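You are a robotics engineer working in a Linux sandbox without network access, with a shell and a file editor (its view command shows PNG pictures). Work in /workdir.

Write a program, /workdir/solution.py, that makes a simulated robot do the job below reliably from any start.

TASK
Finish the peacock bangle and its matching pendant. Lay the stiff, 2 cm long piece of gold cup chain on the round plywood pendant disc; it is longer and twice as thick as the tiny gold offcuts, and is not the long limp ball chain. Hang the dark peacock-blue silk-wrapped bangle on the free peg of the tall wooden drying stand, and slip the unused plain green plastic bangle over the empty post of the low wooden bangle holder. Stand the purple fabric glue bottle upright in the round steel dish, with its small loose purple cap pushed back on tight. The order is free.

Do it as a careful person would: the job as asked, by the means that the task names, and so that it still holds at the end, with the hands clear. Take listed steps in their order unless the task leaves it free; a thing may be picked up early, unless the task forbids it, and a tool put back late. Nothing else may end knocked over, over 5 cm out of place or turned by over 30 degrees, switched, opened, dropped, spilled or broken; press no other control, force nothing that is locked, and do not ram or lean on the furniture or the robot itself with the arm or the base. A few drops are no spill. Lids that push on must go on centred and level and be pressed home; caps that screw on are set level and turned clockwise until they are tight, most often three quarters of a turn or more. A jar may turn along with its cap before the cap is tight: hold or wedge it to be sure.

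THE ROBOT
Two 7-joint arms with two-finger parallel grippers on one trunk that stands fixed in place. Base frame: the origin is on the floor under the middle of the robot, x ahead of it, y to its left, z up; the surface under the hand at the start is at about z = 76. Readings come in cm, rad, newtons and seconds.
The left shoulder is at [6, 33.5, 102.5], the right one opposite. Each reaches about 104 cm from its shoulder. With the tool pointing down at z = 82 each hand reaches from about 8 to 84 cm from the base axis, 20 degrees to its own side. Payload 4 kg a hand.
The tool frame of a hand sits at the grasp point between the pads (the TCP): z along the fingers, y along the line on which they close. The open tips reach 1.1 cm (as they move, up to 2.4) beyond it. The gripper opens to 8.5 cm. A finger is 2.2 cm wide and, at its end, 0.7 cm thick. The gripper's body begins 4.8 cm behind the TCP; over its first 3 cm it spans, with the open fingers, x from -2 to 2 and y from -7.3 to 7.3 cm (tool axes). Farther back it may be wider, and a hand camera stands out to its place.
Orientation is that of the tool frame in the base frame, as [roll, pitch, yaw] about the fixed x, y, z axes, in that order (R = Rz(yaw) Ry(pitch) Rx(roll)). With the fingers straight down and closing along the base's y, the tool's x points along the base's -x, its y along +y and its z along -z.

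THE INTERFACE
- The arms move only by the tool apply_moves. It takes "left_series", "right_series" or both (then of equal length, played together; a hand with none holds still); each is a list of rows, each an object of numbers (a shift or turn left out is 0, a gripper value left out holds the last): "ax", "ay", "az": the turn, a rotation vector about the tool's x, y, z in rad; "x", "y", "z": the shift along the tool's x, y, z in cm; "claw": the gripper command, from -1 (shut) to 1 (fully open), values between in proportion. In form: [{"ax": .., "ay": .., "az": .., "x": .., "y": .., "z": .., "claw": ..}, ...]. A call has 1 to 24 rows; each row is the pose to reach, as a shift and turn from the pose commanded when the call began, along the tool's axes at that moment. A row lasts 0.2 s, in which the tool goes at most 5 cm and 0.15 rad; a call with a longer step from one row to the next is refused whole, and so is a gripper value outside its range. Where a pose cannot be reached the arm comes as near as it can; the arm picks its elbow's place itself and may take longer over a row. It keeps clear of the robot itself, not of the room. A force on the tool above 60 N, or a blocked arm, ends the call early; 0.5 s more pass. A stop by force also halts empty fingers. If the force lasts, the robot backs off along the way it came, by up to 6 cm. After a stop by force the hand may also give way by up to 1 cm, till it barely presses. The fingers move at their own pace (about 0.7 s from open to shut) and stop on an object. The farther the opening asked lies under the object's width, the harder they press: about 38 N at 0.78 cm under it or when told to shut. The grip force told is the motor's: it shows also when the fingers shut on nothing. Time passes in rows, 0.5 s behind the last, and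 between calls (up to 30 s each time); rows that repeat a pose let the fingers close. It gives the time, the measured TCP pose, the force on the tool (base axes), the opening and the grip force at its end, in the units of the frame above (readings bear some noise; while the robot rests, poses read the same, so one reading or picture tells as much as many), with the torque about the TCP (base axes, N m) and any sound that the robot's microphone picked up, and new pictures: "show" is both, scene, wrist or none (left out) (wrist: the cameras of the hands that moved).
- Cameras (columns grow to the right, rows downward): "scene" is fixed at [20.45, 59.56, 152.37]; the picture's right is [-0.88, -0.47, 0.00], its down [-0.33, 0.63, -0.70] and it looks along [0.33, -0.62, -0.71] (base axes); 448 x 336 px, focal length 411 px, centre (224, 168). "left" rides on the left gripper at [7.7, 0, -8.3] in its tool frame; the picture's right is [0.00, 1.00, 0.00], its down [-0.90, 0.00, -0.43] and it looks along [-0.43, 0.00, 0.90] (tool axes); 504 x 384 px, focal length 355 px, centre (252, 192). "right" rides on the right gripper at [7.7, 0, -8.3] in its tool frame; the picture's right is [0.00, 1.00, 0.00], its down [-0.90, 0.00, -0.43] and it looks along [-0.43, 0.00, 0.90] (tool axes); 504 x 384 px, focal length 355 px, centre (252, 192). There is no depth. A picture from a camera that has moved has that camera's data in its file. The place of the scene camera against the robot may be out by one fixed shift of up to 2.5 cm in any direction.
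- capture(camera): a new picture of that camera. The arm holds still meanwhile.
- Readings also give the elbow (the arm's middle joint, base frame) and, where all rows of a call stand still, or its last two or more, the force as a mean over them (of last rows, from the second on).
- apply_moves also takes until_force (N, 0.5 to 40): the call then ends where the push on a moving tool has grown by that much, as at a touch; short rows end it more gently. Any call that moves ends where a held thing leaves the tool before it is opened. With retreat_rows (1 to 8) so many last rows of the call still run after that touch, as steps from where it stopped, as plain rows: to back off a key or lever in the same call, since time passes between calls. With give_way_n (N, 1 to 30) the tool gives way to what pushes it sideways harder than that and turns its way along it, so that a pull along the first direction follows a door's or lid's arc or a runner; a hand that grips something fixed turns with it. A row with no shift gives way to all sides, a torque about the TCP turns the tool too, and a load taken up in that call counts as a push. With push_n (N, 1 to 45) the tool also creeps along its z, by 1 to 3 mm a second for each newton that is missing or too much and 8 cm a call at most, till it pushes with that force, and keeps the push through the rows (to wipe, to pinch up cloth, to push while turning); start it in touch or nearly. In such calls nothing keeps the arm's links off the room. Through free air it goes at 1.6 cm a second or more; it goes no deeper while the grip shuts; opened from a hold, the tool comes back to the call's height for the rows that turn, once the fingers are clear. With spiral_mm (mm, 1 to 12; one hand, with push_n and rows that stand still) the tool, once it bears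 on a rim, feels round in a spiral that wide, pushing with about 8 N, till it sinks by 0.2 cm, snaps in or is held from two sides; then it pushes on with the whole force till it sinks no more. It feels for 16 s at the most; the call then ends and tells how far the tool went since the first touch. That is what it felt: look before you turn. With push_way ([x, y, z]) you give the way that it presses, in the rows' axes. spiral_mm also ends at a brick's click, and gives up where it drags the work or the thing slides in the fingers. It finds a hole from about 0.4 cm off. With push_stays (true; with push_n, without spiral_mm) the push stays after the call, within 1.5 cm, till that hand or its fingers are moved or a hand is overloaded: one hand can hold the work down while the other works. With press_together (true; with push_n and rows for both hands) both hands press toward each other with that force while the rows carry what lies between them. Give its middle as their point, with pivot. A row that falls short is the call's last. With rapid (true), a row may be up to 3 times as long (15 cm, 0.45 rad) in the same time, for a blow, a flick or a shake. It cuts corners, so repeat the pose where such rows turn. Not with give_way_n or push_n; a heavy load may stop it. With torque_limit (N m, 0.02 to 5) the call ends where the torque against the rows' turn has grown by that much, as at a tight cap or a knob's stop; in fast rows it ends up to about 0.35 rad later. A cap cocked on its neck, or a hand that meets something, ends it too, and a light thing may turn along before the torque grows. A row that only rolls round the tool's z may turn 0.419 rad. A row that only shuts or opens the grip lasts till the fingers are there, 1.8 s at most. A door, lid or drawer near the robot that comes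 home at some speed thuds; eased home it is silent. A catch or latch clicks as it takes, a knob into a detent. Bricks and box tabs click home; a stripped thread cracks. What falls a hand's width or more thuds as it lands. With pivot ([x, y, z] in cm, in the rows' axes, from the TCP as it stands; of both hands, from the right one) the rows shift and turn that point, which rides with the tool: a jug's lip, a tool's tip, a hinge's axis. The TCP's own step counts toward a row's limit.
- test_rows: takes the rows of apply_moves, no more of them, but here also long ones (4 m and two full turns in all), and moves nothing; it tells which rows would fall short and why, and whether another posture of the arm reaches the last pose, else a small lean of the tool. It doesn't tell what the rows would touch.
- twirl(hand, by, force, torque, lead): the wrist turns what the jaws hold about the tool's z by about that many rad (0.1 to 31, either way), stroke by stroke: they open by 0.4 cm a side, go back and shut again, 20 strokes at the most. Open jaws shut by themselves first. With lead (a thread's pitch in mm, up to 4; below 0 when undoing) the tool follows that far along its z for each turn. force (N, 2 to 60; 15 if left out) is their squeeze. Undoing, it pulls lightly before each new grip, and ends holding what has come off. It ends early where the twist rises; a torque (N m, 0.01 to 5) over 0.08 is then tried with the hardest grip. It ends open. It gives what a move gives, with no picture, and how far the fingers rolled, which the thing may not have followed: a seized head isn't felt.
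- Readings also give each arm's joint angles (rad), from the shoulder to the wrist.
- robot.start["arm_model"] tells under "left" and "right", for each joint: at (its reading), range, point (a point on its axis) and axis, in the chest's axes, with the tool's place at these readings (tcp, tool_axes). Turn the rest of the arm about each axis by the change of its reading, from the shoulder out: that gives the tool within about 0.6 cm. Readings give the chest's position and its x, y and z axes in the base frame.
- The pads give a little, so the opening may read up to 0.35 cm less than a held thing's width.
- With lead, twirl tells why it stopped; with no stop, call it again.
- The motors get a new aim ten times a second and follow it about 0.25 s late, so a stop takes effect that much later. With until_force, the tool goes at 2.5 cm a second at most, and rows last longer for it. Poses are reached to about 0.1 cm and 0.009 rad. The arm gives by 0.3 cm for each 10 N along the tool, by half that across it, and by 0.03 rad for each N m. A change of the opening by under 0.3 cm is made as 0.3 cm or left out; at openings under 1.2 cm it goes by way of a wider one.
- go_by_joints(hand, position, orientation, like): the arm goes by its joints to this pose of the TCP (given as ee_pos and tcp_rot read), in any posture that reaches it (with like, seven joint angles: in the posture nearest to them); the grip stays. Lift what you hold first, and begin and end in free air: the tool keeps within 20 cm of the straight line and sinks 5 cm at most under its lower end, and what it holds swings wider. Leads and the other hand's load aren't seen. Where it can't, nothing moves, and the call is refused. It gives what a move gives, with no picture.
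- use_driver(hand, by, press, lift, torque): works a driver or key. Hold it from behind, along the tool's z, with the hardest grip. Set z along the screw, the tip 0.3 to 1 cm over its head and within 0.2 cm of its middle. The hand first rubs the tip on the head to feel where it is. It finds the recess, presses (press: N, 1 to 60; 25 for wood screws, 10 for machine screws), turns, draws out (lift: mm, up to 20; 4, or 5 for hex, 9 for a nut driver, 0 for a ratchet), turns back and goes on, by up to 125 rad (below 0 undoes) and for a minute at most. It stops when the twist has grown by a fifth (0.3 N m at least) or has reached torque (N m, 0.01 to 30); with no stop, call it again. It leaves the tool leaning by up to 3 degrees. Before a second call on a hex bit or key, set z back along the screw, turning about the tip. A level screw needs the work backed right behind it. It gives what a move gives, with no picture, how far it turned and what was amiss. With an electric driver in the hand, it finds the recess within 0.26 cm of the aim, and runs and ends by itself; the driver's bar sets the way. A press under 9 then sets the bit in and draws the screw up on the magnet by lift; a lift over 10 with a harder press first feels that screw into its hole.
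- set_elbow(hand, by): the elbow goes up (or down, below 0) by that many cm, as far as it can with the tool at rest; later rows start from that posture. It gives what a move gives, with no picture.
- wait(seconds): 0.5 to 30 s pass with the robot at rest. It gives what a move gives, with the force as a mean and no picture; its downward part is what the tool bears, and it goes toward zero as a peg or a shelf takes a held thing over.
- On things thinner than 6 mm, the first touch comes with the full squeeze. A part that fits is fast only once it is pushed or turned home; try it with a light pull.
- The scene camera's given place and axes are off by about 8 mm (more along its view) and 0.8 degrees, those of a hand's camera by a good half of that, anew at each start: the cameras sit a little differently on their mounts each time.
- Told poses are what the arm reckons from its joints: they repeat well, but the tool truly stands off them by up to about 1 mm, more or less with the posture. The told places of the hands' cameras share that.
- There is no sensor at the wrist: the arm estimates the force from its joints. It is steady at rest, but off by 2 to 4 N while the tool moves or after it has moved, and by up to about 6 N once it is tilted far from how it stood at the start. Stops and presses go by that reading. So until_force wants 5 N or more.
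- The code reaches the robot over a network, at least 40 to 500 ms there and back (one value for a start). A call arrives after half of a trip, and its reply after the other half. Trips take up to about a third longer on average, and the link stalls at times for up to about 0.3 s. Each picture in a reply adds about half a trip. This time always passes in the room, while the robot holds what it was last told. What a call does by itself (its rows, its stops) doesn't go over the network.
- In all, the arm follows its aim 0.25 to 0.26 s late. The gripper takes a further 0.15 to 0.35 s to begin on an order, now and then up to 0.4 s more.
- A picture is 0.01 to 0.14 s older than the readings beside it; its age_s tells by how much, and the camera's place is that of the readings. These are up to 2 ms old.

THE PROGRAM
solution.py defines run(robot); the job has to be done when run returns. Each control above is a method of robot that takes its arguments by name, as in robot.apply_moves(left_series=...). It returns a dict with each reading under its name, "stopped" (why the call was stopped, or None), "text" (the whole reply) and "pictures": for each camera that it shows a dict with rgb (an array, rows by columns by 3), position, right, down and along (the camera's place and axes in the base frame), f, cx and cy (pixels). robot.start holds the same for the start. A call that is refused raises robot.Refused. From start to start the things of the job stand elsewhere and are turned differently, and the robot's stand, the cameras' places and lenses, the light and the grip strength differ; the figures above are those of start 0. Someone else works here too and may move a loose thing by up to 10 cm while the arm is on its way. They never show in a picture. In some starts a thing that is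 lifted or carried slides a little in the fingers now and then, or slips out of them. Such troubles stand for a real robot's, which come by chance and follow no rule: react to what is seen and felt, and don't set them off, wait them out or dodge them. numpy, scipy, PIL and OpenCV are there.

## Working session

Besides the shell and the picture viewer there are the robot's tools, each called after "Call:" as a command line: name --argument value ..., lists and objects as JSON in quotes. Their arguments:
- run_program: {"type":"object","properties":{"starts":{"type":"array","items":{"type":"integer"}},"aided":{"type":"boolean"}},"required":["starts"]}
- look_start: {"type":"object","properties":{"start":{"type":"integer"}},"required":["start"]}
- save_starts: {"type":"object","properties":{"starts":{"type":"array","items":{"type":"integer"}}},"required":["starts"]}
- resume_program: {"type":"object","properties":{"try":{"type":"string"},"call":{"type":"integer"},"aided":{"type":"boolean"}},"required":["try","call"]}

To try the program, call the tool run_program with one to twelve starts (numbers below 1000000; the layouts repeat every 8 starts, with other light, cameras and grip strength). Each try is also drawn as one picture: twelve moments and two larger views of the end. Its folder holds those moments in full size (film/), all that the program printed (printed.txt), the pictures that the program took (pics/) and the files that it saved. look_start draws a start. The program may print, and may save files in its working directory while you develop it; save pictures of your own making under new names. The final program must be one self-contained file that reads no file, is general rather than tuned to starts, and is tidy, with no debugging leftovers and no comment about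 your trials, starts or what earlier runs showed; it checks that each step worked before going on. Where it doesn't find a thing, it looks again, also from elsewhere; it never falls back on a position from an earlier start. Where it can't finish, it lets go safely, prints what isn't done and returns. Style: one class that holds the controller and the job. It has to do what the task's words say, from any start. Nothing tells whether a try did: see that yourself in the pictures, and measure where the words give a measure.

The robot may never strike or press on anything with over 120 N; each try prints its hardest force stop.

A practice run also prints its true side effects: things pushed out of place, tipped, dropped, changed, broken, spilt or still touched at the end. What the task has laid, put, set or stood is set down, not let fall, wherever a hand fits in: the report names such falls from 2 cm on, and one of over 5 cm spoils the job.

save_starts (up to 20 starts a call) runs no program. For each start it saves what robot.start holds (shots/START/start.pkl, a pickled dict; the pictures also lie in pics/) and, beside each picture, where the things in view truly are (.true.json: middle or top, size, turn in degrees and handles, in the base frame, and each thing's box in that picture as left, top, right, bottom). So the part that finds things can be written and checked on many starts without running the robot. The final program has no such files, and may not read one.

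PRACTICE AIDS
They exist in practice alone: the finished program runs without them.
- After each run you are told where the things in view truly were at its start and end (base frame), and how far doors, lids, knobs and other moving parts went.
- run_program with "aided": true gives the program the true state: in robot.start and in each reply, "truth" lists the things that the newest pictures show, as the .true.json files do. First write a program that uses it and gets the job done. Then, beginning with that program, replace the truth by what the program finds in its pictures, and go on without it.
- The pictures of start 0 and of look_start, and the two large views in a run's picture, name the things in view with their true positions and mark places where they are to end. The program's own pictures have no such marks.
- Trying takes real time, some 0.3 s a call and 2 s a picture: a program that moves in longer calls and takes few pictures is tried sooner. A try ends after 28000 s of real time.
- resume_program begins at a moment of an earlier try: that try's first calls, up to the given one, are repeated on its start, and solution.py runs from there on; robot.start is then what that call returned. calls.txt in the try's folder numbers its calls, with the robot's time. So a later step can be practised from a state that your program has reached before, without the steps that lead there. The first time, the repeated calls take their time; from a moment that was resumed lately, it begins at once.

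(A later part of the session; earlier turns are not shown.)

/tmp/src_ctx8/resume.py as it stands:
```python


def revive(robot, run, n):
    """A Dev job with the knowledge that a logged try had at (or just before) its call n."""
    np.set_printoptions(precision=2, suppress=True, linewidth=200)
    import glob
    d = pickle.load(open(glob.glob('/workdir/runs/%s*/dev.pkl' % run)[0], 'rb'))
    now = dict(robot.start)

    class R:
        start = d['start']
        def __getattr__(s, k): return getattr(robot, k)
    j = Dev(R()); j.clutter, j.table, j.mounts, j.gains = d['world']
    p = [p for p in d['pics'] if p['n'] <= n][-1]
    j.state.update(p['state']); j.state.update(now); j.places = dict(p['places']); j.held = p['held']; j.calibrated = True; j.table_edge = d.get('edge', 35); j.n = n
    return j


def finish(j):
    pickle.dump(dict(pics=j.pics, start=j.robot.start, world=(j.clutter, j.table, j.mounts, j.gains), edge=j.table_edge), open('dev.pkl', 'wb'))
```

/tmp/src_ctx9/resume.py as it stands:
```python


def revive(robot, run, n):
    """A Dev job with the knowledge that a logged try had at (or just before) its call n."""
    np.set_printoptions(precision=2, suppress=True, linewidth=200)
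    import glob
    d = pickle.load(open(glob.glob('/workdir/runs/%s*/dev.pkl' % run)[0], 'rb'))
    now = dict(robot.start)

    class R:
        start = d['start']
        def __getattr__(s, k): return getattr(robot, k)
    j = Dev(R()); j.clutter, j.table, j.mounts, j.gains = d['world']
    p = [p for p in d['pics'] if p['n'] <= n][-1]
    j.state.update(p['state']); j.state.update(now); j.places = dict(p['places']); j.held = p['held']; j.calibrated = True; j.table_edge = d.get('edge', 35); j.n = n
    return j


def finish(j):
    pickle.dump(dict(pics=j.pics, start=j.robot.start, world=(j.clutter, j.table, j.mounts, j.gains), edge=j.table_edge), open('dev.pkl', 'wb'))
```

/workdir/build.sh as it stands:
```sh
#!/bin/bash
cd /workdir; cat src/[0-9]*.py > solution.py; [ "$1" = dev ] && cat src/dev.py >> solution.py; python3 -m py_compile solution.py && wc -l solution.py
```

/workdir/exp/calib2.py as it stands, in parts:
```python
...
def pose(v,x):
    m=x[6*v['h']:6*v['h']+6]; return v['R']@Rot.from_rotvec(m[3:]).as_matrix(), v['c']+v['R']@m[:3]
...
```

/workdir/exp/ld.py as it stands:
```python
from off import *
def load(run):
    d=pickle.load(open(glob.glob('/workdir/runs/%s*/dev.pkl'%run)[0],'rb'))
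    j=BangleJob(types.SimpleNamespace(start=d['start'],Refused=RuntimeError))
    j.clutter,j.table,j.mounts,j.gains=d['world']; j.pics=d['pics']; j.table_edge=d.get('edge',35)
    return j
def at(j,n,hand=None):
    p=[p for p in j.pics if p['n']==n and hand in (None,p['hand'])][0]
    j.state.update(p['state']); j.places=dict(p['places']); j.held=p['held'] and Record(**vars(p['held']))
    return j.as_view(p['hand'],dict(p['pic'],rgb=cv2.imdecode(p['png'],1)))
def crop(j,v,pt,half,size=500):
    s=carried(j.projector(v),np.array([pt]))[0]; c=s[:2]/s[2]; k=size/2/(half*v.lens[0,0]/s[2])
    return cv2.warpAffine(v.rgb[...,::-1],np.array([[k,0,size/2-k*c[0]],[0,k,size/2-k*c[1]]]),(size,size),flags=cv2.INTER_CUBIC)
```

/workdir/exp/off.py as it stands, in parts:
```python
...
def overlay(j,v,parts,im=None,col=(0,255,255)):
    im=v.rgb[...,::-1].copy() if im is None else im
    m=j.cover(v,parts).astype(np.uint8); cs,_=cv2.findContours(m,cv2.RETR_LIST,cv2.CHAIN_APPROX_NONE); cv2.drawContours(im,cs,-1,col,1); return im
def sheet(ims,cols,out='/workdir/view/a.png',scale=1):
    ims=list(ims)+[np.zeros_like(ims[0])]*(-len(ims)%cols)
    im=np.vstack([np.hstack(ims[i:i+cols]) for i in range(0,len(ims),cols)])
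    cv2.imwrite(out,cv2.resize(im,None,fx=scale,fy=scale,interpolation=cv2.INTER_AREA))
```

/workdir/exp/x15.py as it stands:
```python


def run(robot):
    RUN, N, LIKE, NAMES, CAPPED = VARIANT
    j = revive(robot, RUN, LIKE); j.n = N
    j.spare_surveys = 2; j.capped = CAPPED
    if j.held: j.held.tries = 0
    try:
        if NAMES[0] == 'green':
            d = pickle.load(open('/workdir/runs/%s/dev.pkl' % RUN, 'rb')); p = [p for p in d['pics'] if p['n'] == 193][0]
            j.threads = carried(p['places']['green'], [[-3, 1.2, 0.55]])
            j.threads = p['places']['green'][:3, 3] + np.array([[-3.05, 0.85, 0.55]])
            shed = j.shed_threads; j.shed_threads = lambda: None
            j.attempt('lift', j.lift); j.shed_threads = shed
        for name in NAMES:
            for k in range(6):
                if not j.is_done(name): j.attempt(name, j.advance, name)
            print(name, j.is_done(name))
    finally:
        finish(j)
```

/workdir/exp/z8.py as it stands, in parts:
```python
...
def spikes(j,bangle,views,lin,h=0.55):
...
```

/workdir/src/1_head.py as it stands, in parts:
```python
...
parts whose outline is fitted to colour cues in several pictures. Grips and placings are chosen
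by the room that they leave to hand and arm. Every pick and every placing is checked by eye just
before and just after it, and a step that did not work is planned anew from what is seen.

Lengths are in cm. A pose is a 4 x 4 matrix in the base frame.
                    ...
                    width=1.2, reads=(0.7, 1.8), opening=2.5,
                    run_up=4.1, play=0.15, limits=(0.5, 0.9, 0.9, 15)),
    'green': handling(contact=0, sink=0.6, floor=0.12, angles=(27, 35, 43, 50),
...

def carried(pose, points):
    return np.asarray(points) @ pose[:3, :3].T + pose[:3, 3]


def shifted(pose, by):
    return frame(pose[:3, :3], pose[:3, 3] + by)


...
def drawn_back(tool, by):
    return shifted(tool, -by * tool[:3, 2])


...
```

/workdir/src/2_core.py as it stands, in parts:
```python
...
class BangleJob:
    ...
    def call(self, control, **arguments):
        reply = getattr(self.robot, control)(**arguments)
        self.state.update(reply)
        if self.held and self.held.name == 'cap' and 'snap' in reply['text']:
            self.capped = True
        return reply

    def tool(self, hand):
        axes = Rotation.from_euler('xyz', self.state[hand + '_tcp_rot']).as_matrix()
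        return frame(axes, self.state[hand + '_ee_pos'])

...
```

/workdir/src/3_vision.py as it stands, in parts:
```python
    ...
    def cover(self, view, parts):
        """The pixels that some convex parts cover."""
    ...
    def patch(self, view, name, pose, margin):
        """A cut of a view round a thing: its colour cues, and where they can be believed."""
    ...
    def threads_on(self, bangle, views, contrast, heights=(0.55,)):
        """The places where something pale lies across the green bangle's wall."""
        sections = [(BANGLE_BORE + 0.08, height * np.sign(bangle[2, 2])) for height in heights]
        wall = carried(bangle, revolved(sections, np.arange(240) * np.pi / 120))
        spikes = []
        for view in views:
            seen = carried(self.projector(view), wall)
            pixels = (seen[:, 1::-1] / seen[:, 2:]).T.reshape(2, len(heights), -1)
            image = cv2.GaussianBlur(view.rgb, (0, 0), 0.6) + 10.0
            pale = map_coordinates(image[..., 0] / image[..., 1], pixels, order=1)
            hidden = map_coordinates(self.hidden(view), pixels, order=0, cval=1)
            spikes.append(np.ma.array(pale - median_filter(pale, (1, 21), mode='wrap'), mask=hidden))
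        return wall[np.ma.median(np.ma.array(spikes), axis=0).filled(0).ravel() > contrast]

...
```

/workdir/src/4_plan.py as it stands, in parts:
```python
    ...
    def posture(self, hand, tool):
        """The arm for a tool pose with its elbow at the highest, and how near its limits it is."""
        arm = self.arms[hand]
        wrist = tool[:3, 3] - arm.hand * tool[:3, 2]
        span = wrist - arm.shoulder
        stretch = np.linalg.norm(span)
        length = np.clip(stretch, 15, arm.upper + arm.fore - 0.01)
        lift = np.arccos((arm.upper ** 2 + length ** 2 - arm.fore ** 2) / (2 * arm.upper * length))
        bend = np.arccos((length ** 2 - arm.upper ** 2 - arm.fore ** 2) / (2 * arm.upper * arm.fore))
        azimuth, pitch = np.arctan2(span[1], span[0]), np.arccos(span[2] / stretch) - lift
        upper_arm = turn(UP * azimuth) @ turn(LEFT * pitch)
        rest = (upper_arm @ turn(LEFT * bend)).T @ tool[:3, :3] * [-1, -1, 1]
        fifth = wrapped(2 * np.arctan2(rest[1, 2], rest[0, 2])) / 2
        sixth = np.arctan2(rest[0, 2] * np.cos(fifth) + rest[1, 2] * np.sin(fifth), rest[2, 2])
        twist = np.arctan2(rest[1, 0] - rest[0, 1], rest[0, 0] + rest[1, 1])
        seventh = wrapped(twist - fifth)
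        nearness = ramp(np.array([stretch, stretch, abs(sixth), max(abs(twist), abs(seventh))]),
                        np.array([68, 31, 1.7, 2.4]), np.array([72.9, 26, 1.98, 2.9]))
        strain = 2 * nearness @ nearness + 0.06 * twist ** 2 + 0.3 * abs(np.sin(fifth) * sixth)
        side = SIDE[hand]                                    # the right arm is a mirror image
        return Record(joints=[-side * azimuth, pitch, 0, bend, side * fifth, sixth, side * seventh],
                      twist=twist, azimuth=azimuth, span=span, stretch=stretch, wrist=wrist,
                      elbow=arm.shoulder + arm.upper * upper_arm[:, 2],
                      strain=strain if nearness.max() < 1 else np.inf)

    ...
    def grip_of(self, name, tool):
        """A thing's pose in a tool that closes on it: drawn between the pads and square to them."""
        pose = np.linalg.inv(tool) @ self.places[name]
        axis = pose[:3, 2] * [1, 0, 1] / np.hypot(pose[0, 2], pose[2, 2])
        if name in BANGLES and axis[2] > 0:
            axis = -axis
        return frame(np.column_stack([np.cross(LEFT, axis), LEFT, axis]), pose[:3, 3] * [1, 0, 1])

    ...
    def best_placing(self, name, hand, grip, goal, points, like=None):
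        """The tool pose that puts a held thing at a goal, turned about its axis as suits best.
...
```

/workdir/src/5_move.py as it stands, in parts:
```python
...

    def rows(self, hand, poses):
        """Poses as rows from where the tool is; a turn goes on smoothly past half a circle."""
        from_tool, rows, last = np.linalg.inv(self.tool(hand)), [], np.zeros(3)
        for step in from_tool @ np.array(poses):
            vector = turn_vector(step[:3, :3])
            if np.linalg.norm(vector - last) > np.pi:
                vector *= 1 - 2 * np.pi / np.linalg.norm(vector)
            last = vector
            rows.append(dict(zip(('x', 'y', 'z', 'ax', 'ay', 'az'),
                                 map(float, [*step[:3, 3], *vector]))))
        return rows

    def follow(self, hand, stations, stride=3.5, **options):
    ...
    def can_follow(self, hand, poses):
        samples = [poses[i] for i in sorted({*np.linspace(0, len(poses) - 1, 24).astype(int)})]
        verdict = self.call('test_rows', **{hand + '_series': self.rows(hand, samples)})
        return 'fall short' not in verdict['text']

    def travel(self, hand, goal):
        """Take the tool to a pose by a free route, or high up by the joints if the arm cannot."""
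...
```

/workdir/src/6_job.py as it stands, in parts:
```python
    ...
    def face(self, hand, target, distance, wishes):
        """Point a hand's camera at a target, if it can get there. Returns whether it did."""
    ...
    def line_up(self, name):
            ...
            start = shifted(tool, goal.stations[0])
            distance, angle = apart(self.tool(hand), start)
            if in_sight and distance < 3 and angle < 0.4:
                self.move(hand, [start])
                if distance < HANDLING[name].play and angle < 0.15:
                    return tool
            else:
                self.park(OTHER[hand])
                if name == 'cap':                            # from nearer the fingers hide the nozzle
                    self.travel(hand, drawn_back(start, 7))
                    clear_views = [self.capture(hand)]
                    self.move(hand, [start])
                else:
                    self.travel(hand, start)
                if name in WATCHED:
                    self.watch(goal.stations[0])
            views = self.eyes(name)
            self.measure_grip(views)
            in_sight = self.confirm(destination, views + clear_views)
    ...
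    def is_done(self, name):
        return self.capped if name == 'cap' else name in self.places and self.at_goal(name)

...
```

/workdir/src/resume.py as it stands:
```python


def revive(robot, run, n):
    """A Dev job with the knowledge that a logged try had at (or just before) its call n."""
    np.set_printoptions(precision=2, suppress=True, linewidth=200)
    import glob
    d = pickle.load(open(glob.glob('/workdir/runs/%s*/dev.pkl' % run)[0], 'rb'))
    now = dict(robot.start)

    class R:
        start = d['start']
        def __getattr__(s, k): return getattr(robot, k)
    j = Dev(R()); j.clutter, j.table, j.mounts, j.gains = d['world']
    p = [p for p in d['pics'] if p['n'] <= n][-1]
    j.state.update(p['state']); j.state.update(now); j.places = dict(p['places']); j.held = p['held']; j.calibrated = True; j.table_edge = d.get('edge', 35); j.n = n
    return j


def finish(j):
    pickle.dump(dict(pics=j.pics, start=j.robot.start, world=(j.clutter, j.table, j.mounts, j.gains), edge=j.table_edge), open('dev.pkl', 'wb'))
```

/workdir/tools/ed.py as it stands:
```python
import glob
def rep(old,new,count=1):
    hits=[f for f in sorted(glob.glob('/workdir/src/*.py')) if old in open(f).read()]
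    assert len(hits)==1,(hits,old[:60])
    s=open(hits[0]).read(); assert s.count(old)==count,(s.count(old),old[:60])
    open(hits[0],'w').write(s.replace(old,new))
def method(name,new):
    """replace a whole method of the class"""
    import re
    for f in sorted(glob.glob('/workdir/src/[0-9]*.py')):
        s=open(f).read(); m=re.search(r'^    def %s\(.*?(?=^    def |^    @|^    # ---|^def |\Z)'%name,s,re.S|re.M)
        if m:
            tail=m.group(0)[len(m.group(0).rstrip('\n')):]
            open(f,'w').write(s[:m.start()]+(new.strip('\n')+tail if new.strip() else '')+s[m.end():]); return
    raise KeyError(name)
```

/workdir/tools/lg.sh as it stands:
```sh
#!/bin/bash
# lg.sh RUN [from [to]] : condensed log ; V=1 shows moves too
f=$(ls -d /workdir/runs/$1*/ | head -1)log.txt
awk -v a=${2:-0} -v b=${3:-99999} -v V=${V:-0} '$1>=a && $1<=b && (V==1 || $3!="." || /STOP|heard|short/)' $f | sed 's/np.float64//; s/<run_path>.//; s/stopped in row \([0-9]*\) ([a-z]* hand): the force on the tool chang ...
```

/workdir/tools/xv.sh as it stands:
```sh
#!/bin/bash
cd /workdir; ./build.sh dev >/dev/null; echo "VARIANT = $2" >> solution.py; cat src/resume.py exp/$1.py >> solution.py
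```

Call:
resume_program --try "runs/052_start59" --call 111

```text
start 59: the program ran to its end; ended at 273 s after 51 calls; force stops 0; side effects: none; picture: runs/055_start59/film.png
truly, at the start (base frame, cm): gold cup chain middle [36.8, 11.5, 76.2], turned 170.0 degrees; plywood pendant disc middle [47.7, 13.9, 76.1], turned 152.0 degrees; peacock silk bangle middle [75.1, 14.2, 76.6], turned -90.0 degrees; drying peg top [50.0, -30.5, 92.7], turned -90.0 degrees; plastic bangle middle [73.5, -5.4, 76.6], turned -90.0 degrees; front bangle post top [47.4, 31.0, 77.4], turned -90.0 degrees; fabric glue bottle middle [68.2, 0.3, 77.9], turned 94.0 degrees; steel dish middle [91.4, -18.2, 77.6], turned 161.0 degrees; beaded silk bangle middle [48.2, -19.5, 89.7], turned -90.0 degrees; beaded silk bangle middle [50.6, -19.5, 89.7], turned -90.0 degrees; beaded silk bangle middle [53.0, -19.5, 89.7], turned -90.0 degrees; plastic bangle middle [56.5, 31.1, 82.9], turned -18.0 degrees; plastic bangle middle [56.7, 30.8, 81.7], turned -36.0 degrees; plastic bangle middle [56.6, 31.0, 80.5], turned -54.0 degrees; plastic bangle middle [56.4, 30.8, 79.3], turned -72.0 degrees; bangle holder middle [52.0, 31.0, 80.6], turned -90.0 degrees
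truly, at the end (base frame, cm): plywood pendant disc middle [47.7, 13.9, 76.1], turned 152.0 degrees; peacock silk bangle middle [75.1, 14.2, 76.6], turned -90.0 degrees; drying peg top [50.0, -30.5, 92.7], turned -90.0 degrees; plastic bangle middle [73.5, -5.4, 76.6], turned -90.0 degrees; front bangle post top [47.4, 31.0, 77.4], turned -90.0 degrees; fabric glue bottle middle [60.0, -6.1, 83.3], turned -150.0 degrees; steel dish middle [91.4, -18.2, 77.6], turned 161.0 degrees; glue cap middle [60.0, -6.1, 89.6], turned -120.0 degrees; beaded silk bangle middle [53.0, -19.5, 89.7], turned -90.0 degrees; beaded silk bangle middle [50.6, -19.5, 89.7], turned -90.0 degrees; beaded silk bangle middle [48.2, -19.5, 89.7], turned -90.0 degrees; drying stand middle [51.0, -25.0, 84.7], turned -90.0 degrees; pearl bead chain middle [67.9, 12.4, 76.1]; tweezer leg middle [67.3, -20.0, 76.4], turned to -0.0 degrees (shut 0.0, open 5.0); tweezers middle [68.5, -19.4, 76.4], turned -2.0 degrees; gold ball chain middle [72.3, 10.1, 76.1]
truly, parts that move: glue gun trigger turns from 0 (shut) to 22 (open) degrees: -0 at the start, -0 to -0 on the way, -0 at the end; tweezer leg turns from 0 (shut) to 5 (open) degrees: -0 at the start, -0 to -0 on the way, -0 at the end
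cap: it met something on its way in
cap True
```

```bash
cd /workdir && V=1 W=125 tools/lg.sh 055_start59 | grep -v " \. r \| \. l [12][0-9] \[" | head -48; ls runs/055_start59/fits | tr '\n' ' '
```

```text
111 200 == put cap
114 208 . l 7 [53.84 -2.42 99.47] hd-30 t55 w1.15 g25.7 F [-2 1 -2] q [0.3 0.4 -0.5 2.1 2.3 0.5 -2.3] e141 
116 210 . l 5 [58.88 -5.34 95.39] hd-30 t55 w1.15 g25.5 F [-2 0 -2] q [0.3 0.6 -0.5 2. 2.4 0.5 -2.3] e137 
123 219 FIT cap slid [60.11 -6.06 93.8] ax [-0. -0. 1.] d [0.1 -0. -0.01] 0deg m0.73 v0.34 c0.04
123 219 FIT cap turned [60.07 -6.03 93.8] ax [-0.1 0.06 0.99] d [0.07 -0.01 -0.06] 7deg m0.81 v0.31 c0.02
123 219 FIT bottle [60.04 -6.3 83.31] ax [0. 0. 1.] d [-0.01 -0.32 0.] 0deg m0.83 v0.33 c0.01
124 221 . l 3 [58.75 -5.54 95.31] hd-30 t55 w1.15 g25.0 F [-2 0 -2] q [0.4 0.6 -0.5 2. 2.4 0.5 -2.3] e137 
126 221 FIT cap slid [60.02 -6.25 93.74] ax [-0. -0. 1.] d [0.05 -0.01 -0.01] 0deg m0.72 v0.34 c0.04
126 221 FIT cap turned [59.95 -6.22 93.74] ax [-0.08 0.04 1.] d [0.01 -0.01 -0.07] 5deg m0.79 v0.32 c0.03
126 221 FIT bottle [60.06 -6.32 83.31] ax [0. 0. 1.] d [0.03 -0.03 0.] 0deg m0.83 v0.34 c0.02
127 223 . l 3 [58.79 -5.62 95.24] hd-30 t55 w1.15 g26.0 F [-2 0 -2] q [0.3 0.6 -0.5 2. 2.4 0.5 -2.3] e137 
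127 223 == bring_in cap
128 225 . l 9 {'until_force': 8} [58.84 -5.6 93.76] hd-30 t56 w1.15 g25.5 F [-1 0 0] q [0.3 0.7 -0.5 2. 2.4 0.6 -2.4] e136 ST
128 225 SETBACK cap it met something on its way in
130 228 . l 3 [58.73 -5.68 95.14] hd-30 t56 w1.15 g25.9 F [-1 1 -1] q [0.3 0.6 -0.5 2. 2.4 0.5 -2.3] e137 
130 228 == put cap
135 240 . l 9 [53.82 -2.7 99.36] hd-30 t55 w1.15 g25.6 F [-1 1 -1] q [0.3 0.4 -0.5 2.1 2.3 0.5 -2.3] e141 
137 242 . l 5 [58.84 -5.59 95.22] hd-30 t55 w1.15 g25.9 F [-1 0 -2] q [0.3 0.6 -0.5 2. 2.4 0.5 -2.3] e137 
144 251 FIT cap slid [60.1 -6.3 93.64] ax [0. 0. 1.] d [-0. -0. 0.] 0deg m0.75 v0.33 c0.03
144 251 FIT cap turned [60.03 -6.27 93.64] ax [-0.08 0.05 1.] d [-0.04 -0. -0.06] 6deg m0.83 v0.30 c0.02
144 251 FIT bottle [60.11 -6.24 83.31] ax [0. 0. 1.] d [0.05 0.08 0.] 0deg m0.85 v0.32 c0.01
145 253 . l 3 [58.81 -5.59 95.33] hd-30 t55 w1.15 g25.7 F [-1 0 -1] q [0.3 0.6 -0.5 2. 2.3 0.5 -2.3] e137 
145 253 == bring_in cap
146 255 . l 9 {'until_force': 8} [58.82 -5.47 92.13] hd-30 t55 w1.15 g26.2 F [-2 1 -1] q [0.3 0.7 -0.5 2. 2.5 0.6 -2.4] e135 
147 258 . l 12 {'until_force': 5} [58.9 -5.46 91.41] hd-30 t56 w1.15 g25.7 F [-2 1 1] q [0.3 0.7 -0.5 2. 2.5 0.6 -2.4] e134 S
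149 258 FIT bottle [60.25 -6.48 83.31] ax [0. 0. 1.] d [0.14 -0.24 0.] 0deg m0.93 v0.21 c0.01
149 258 == press_cap 
150 259 . l 3 [58.92 -5.46 91.39] hd-30 t56 w1.15 g26.0 F [-2 1 3] q [0.3 0.7 -0.6 2. 2.5 0.6 -2.4] e134 
151 261 . l 3 [58.9 -5.48 91.37] hd-30 t56 w1.15 g25.7 F [-2 1 5] q [0.3 0.7 -0.6 2. 2.5 0.6 -2.4] e134 
152 262 . l 3 [58.94 -5.5 91.37] hd-30 t56 w1.15 g26.0 F [-2 1 7] q [0.3 0.7 -0.6 2. 2.5 0.7 -2.4] e134 
153 263 . l 3 [58.87 -5.44 91.27] hd-30 t56 w1.15 g25.4 F [-2 2 9] q [0.3 0.7 -0.6 2. 2.5 0.7 -2.4] e134 heard: snap
154 264 . l 3 [59. -5.49 91.28] hd-30 t56 w1.15 g26.1 F [-3 1 11] q [0.3 0.7 -0.6 2. 2.5 0.7 -2.4] e134 
155 266 . l 3 [58.95 -5.46 91.26] hd-30 t57 w1.15 g25.6 F [-3 2 13] q [0.3 0.7 -0.6 2. 2.5 0.7 -2.4] e134 
156 267 . l 3 [58.85 -5.4 91.22] hd-30 t57 w1.15 g25.8 F [-3 2 16] q [0.3 0.7 -0.6 2. 2.5 0.7 -2.4] e134 
157 268 . l 3 [58.81 -5.37 91.25] hd-30 t56 w1.15 g25.7 F [-1 2 2] q [0.3 0.7 -0.6 2. 2.5 0.6 -2.4] e134 
157 268 == release 
158 269 . l 1 [58.83 -5.5 91.25] hd-30 t56 w2.45 g0.0 F [-1 1 0] q [0.3 0.7 -0.6 2. 2.5 0.6 -2.4] e134 
159 272 . l 7 [52.43 -1.76 96.29] hd-30 t56 w2.45 g0.1 F [-1 -1 -1] q [0.3 0.5 -0.6 2.2 2.4 0.6 -2.4] e140 
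162 273 FIT cap [60.15 -6.15 89.61] ax [0. 0. 1.] d [0.05 -0.06 0.] 0deg m0.64 v0.56 c0.01
115_bottle_l.jpg 122_bottle_l.jpg 122_cap_l.jpg 123_bottle_r.jpg 123_cap_r.jpg 125_bottle_l.jpg 125_cap_l.jpg 126_bottle_r.jpg 126_cap_r.jpg 136_bottle_l.jpg 143_bottle_l.jpg 143_cap_l.jpg 144_bottle_r.jpg 144_cap_r.jpg 148_bottle_l.jpg 149_bottle_r.jpg 161_cap_l.jpg 162_cap_r.jpg 
```

```bash
cd /workdir/exp && cat > z9.py <<'E'
from ld import *
j=load('055_start59')
V=[at(j,115),at(j,122),at(j,123)]; P=j.places['bottle']; print(P[:3,3])
T=j.tool('left'); ax=np.column_stack([np.cross(T[:3,1],UP),T[:3,1],UP])
ims=[]
for vs in ([V[0]],[V[1]],[V[2]],V):
    f=j.fit('bottle',P,vs,RESTING); print(((f.pose[:3,3]-P[:3,3])@ax).round(2),f.pose[:3,3].round(2),f.match,f.visible)
for v in V:
    p=j.patch(v,'bottle',P,1.5); print(p.visible,p.detail)
    im=overlay(j,v,[carried(P,c) for _,c in THINGS['bottle'].parts],col=(0,0,255))
    im=overlay(j,v,[carried(f.pose,c) for _,c in THINGS['bottle'].parts],im)
    w=Record(**vars(v)); w.rgb=im[...,::-1]; ims.append(crop(j,w,P[:3,3]+9*UP,8,480))
for v in V:
    p=j.patch(v,'bottle',P,1.5); a=np.dstack([p.hits[0],p.valid[0]*0.4,p.hits[1]]); c=np.zeros((160,160,3)); c[:a.shape[0],:a.shape[1]]=a
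    ims.append(cv2.resize((c*255).astype(np.uint8),(480,480),interpolation=0))
sheet(ims,3)
E
python3 z9.py
```

```text
[60.05 -5.98 76.01]
[-0.01 -0.2   0.  ] [60.16 -5.81 76.01] 0.7080601188672705 0.47414731200931626
[0.16 0.05 0.  ] [59.89 -5.94 76.01] 0.9712140814681386 0.3600836647508235
[-0.27  0.29  0.  ] [60.13 -6.36 76.01] 0.9444287163512537 0.294384187587525
[-0.18  0.28  0.  ] [60.06 -6.31 76.01] 0.833205234438304 0.3294629028774334
0.4645197281719583 13.607896580631317
0.3339524555543286 18.018625361973704
0.30840884074312713 11.452812877841623
```

View /workdir/view/a.png

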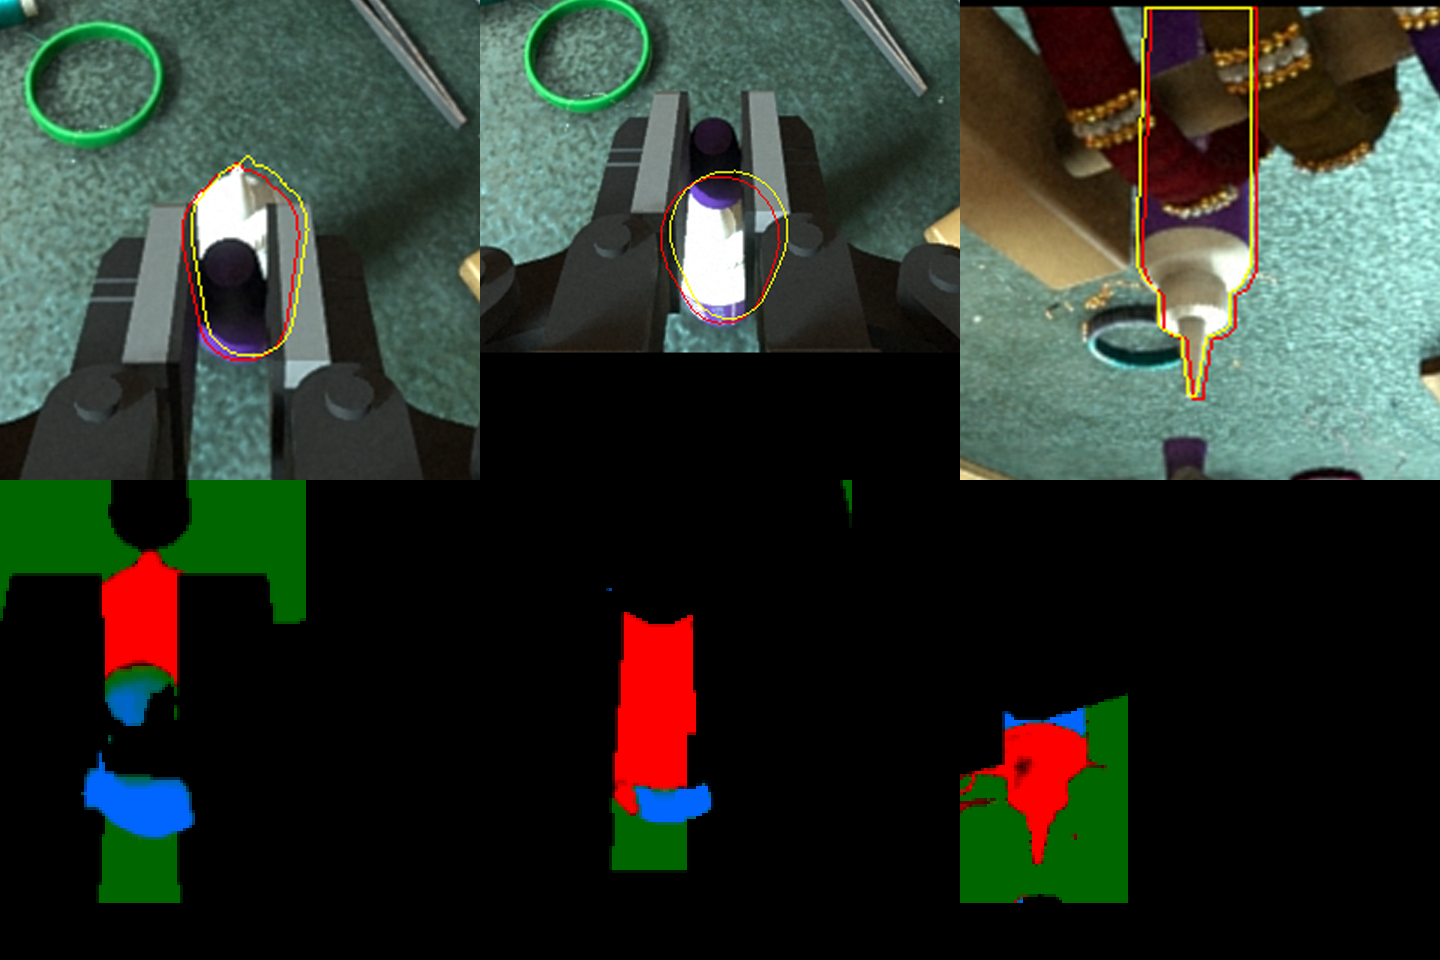

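```bash
cd /workdir && cat > /tmp/e3.py <<'E'
import sys; sys.path.insert(0,'tools')
from ed import *
rep("""                if name == 'cap':                            # from nearer the fingers hide the nozzle
                    self.travel(hand, drawn_back(start, 7))
""","""                if name == 'cap':                            # over the bottle the fingers hide it
                    self.travel(hand, shifted(start, STAND_OFF * start[:3, 2] * [-1, -1, 0]))
""")
E
python3 /tmp/e3.py; tools/xv.sh x15 "('052_start59',111,119,('cap',),False)"
```

```text
(no output)
```

Call:
resume_program --try "runs/052_start59" --call 111

```text
start 59: the program ran to its end; ended at 241 s after 30 calls; force stops 0; side effects: none; picture: runs/056_start59/film.png
truly, at the start (base frame, cm): gold cup chain middle [36.8, 11.5, 76.2], turned 170.0 degrees; plywood pendant disc middle [47.7, 13.9, 76.1], turned 152.0 degrees; peacock silk bangle middle [75.1, 14.2, 76.6], turned -90.0 degrees; drying peg top [50.0, -30.5, 92.7], turned -90.0 degrees; plastic bangle middle [73.5, -5.4, 76.6], turned -90.0 degrees; front bangle post top [47.4, 31.0, 77.4], turned -90.0 degrees; fabric glue bottle middle [68.2, 0.3, 77.9], turned 94.0 degrees; steel dish middle [91.4, -18.2, 77.6], turned 161.0 degrees; beaded silk bangle middle [48.2, -19.5, 89.7], turned -90.0 degrees; beaded silk bangle middle [50.6, -19.5, 89.7], turned -90.0 degrees; beaded silk bangle middle [53.0, -19.5, 89.7], turned -90.0 degrees; plastic bangle middle [56.5, 31.1, 82.9], turned -18.0 degrees; plastic bangle middle [56.7, 30.8, 81.7], turned -36.0 degrees; plastic bangle middle [56.6, 31.0, 80.5], turned -54.0 degrees; plastic bangle middle [56.4, 30.8, 79.3], turned -72.0 degrees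; bangle holder middle [52.0, 31.0, 80.6], turned -90.0 degrees
truly, at the end (base frame, cm): plywood pendant disc middle [47.7, 13.9, 76.1], turned 152.0 degrees; peacock silk bangle middle [75.1, 14.2, 76.6], turned -90.0 degrees; drying peg top [50.0, -30.5, 92.7], turned -90.0 degrees; plastic bangle middle [73.5, -5.4, 76.6], turned -90.0 degrees; front bangle post top [47.4, 31.0, 77.4], turned -90.0 degrees; fabric glue bottle middle [60.0, -6.0, 83.3], turned -151.0 degrees; steel dish middle [91.4, -18.2, 77.6], turned 161.0 degrees; glue cap middle [60.0, -6.0, 89.6], turned -121.0 degrees; beaded silk bangle middle [53.0, -19.5, 89.7], turned -90.0 degrees; beaded silk bangle middle [50.6, -19.5, 89.7], turned -90.0 degrees; beaded silk bangle middle [48.2, -19.5, 89.7], turned -90.0 degrees; drying stand middle [51.0, -25.0, 84.7], turned -90.0 degrees; tweezers middle [68.5, -19.4, 76.4], turned -2.0 degrees; tweezer leg middle [67.3, -20.0, 76.4], turned to -0.0 degrees (shut 0.0, open 5.0); round stone middle [67.1, -28.0, 76.5], turned 35.0 degrees; pearl bead chain middle [67.9, 12.4, 76.1]
truly, parts that move: tweezer leg turns from 0 (shut) to 5 (open) degrees: -0 at the start, -0 to -0 on the way, -0 at the end
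cap True
```

```bash
cd /workdir && V=1 W=125 tools/lg.sh 056_start59 | grep  "FIT\|==\|SET" | head -20; ls runs/056_start59/fits | tr '\n' ' '
```

```text
111 200 == put cap
123 218 FIT cap slid [60.12 -5.95 93.73] ax [0. -0. 1.] d [0.09 -0.01 0.02] 0deg m0.72 v0.32 c0.05
123 218 FIT cap turned [60.07 -5.91 93.71] ax [-0.09 0.05 0.99] d [0.03 -0.01 -0.02] 6deg m0.81 v0.29 c0.05
123 218 FIT bottle [60.08 -5.97 83.31] ax [0. 0. 1.] d [0.04 0. 0.] 0deg m0.88 v0.56 c0.08
124 220 == bring_in cap
128 225 FIT bottle [60.04 -6.31 83.31] ax [0. 0. 1.] d [-0.04 -0.33 0.] 0deg m0.87 v0.39 c0.10
128 225 == press_cap 
136 235 == release 
141 240 FIT cap [60.14 -6.01 89.61] ax [0. -0. 1.] d [0.05 -0.02 0.] 0deg m0.59 v0.56 c0.02
115_bottle_l.jpg 122_bottle_l.jpg 122_cap_l.jpg 123_bottle_r.jpg 123_cap_r.jpg 127_bottle_l.jpg 128_bottle_r.jpg 140_cap_l.jpg 141_cap_r.jpg 
```

```bash
cd /workdir && sed -i 's/run_up=4.1, play=0.15, limits=(0.5, 0.9, 0.9, 15)/run_up=4.1, play=0.15, limits=(0.7, 0.9, 0.9, 15)/' src/1_head.py && ./build.sh && awk 'length>100{print FILENAME":"FNR": "length": "$0}' src/[0-9]*.py; python3 -m pyflakes solution.py 2>&1 | head; python3 - <<'E'
import ast,re,collections
s=open('/workdir/solution.py').read(); t=ast.parse(s)
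names=[n.name for n in ast.walk(t) if isinstance(n,ast.FunctionDef)]
names+=[x.id for n in t.body if isinstance(n,ast.Assign) for tg in n.targets for x in ast.walk(tg) if isinstance(x,ast.Name)]
names+=[a.asname or a.name for n in t.body if isinstance(n,(ast.Import,ast.ImportFrom)) for a in n.names]
for n in sorted(set(names)):
    if len(re.findall(r'\b%s\b'%n,s))<2: print('unused',n)
print(len(s.split('\n')))
E
```

```text
1648 solution.py
src/3_vision.py:124: 103:         dish = [carried(self.places['dish'], THINGS['dish'].corners)] if self.is_done('bottle') else []
src/3_vision.py:332: 101:             spikes.append(np.ma.array(pale - median_filter(pale, (1, 21), mode='wrap'), mask=hidden))
src/4_plan.py:11: 101:         bend = np.arccos((length ** 2 - arm.upper ** 2 - arm.fore ** 2) / (2 * arm.upper * arm.fore))
src/4_plan.py:83: 101:             askew = abs(np.sin(spin)) if name == 'chain' else 0     # it turns into line when gripped
src/4_plan.py:190: 101:                 placing = self.best_placing(name, hand, self.grip_of(name, grasp.tool), goal, others)
src/5_move.py:26: 101:             reply = self.call('apply_moves', **{hand + '_series': self.rows(hand, batch)}, **options)
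src/5_move.py:53: 103:         return shifted(tool, posture.span * (np.clip(posture.stretch, 26, most) / posture.stretch - 1))
src/6_job.py:121: 102:         gently = name == 'green' and not self.snags          # after a snag a jolt may free the thread
src/6_job.py:149: 101:         """Tip the bangle just over its place, so that the threads on it slide off and stay there."""
src/6_job.py:181: 101:         """Bring the free hand to where it sees a load and its run-up from beside the holding one."""
python3.13: No module named pyflakes
unused __init__
1649
```

```bash
cd /workdir && cat > /tmp/e4.py <<'E'
import sys; sys.path.insert(0,'tools')
from ed import *
rep("""        dish = [carried(self.places['dish'], THINGS['dish'].corners)] if self.is_done('bottle') else []
        ground = binary_dilation(self.cover(view, [label] + dish), iterations=5)
""","""        parts = [label]
        if self.is_done('bottle'):
            parts.append(carried(self.places['dish'], THINGS['dish'].corners))
        ground = binary_dilation(self.cover(view, parts), iterations=5)
""")
rep("""            hidden = map_coordinates(self.hidden(view), pixels, order=0, cval=1)
            spikes.append(np.ma.array(pale - median_filter(pale, (1, 21), mode='wrap'), mask=hidden))
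""","""            spikes.append(np.ma.array(pale - median_filter(pale, (1, 21), mode='wrap'),
                                      mask=map_coordinates(self.hidden(view), pixels, order=0, cval=1)))
""")
rep("""            spikes.append(np.ma.array(pale - median_filter(pale, (1, 21), mode='wrap'),
                                      mask=map_coordinates(self.hidden(view), pixels, order=0, cval=1)))
""","""            usual = median_filter(pale, (1, 21), mode='wrap')
            hidden = map_coordinates(self.hidden(view), pixels, order=0, cval=1)
            spikes.append(np.ma.array(pale - usual, mask=hidden))
""")
rep("""        lift = np.arccos((arm.upper ** 2 + length ** 2 - arm.fore ** 2) / (2 * arm.upper * length))
        bend = np.arccos((length ** 2 - arm.upper ** 2 - arm.fore ** 2) / (2 * arm.upper * arm.fore))
""","""        lift = corner_angle(arm.upper, length, arm.fore)
        bend = np.pi - corner_angle(arm.upper, arm.fore, length)
""")
rep("""def carried(pose, points):
""","""def corner_angle(side, other_side, opposite):
    \"\"\"The angle between two sides of a triangle.\"\"\"
    return np.arccos((side ** 2 + other_side ** 2 - opposite ** 2) / (2 * side * other_side))


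def carried(pose, points):
""")
rep("if name == 'chain' else 0     # it turns into line when gripped","if name == 'chain' else 0     # the grip turns it into line")
rep("""                placing = self.best_placing(name, hand, self.grip_of(name, grasp.tool), goal, others)
""","""                grip = self.grip_of(name, grasp.tool)
                placing = self.best_placing(name, hand, grip, goal, others)
""")
rep("""            reply = self.call('apply_moves', **{hand + '_series': self.rows(hand, batch)}, **options)
""","""            reply = self.call('apply_moves', **self.series(hand, batch), **options)
""")
rep("verdict = self.call('test_rows', **{hand + '_series': self.rows(hand, samples)})\n        return 'fall short' not in verdict['text']","return 'fall short' not in self.call('test_rows', **self.series(hand, samples))['text']")
rep("""    def rows(self, hand, poses):
        \"\"\"Poses as rows from where the tool is; a turn goes on smoothly past half a circle.\"\"\"
""","""    def series(self, hand, poses):
        \"\"\"Poses as a hand's rows from where it is; a turn goes on smoothly past half a circle.\"\"\"
""")
rep("""                                 map(float, [*step[:3, 3], *vector]))))
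        return rows
""","""                                 map(float, [*step[:3, 3], *vector]))))
        return {hand + '_series': rows}
""")
rep("""        return shifted(tool, posture.span * (np.clip(posture.stretch, 26, most) / posture.stretch - 1))
""","""        scale = np.clip(posture.stretch, 26, most) / posture.stretch
        return shifted(tool, (scale - 1) * posture.span)
""")
rep("# after a snag a jolt may free the thread","# a jolt may free a snagged thread")
rep("Tip the bangle just over its place, so that the threads on it slide off and stay there.","Tip the bangle just over its place, so that threads on it slide off and stay there.")
rep("Bring the free hand to where it sees a load and its run-up from beside the holding one.","Bring the free hand to where it sees the load and its run-up from the side.")
rep("""by the room that they leave to hand and arm. Every pick and every placing is checked by eye just
before and just after it, and a step that did not work is planned anew from what is seen.
""","""by the room that they leave to hand and arm, and loads travel just above the table. The bottle is
capped where it has been stood on the bare table, and goes into the dish after that. Every pick
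and every placing is checked by eye just before and just after it, and a step that did not work
is planned anew from what is seen.
""")
E
python3 /tmp/e4.py && grep -n "self.rows" src/*.py exp/x15.py; ./build.sh dev; awk 'length>100{print FILENAME":"FNR": "length": "$0}' src/[0-9]*.py; python3 -c "
import runpy; runpy.run_path('solution.py')"
```

```text
1749 solution.py
```

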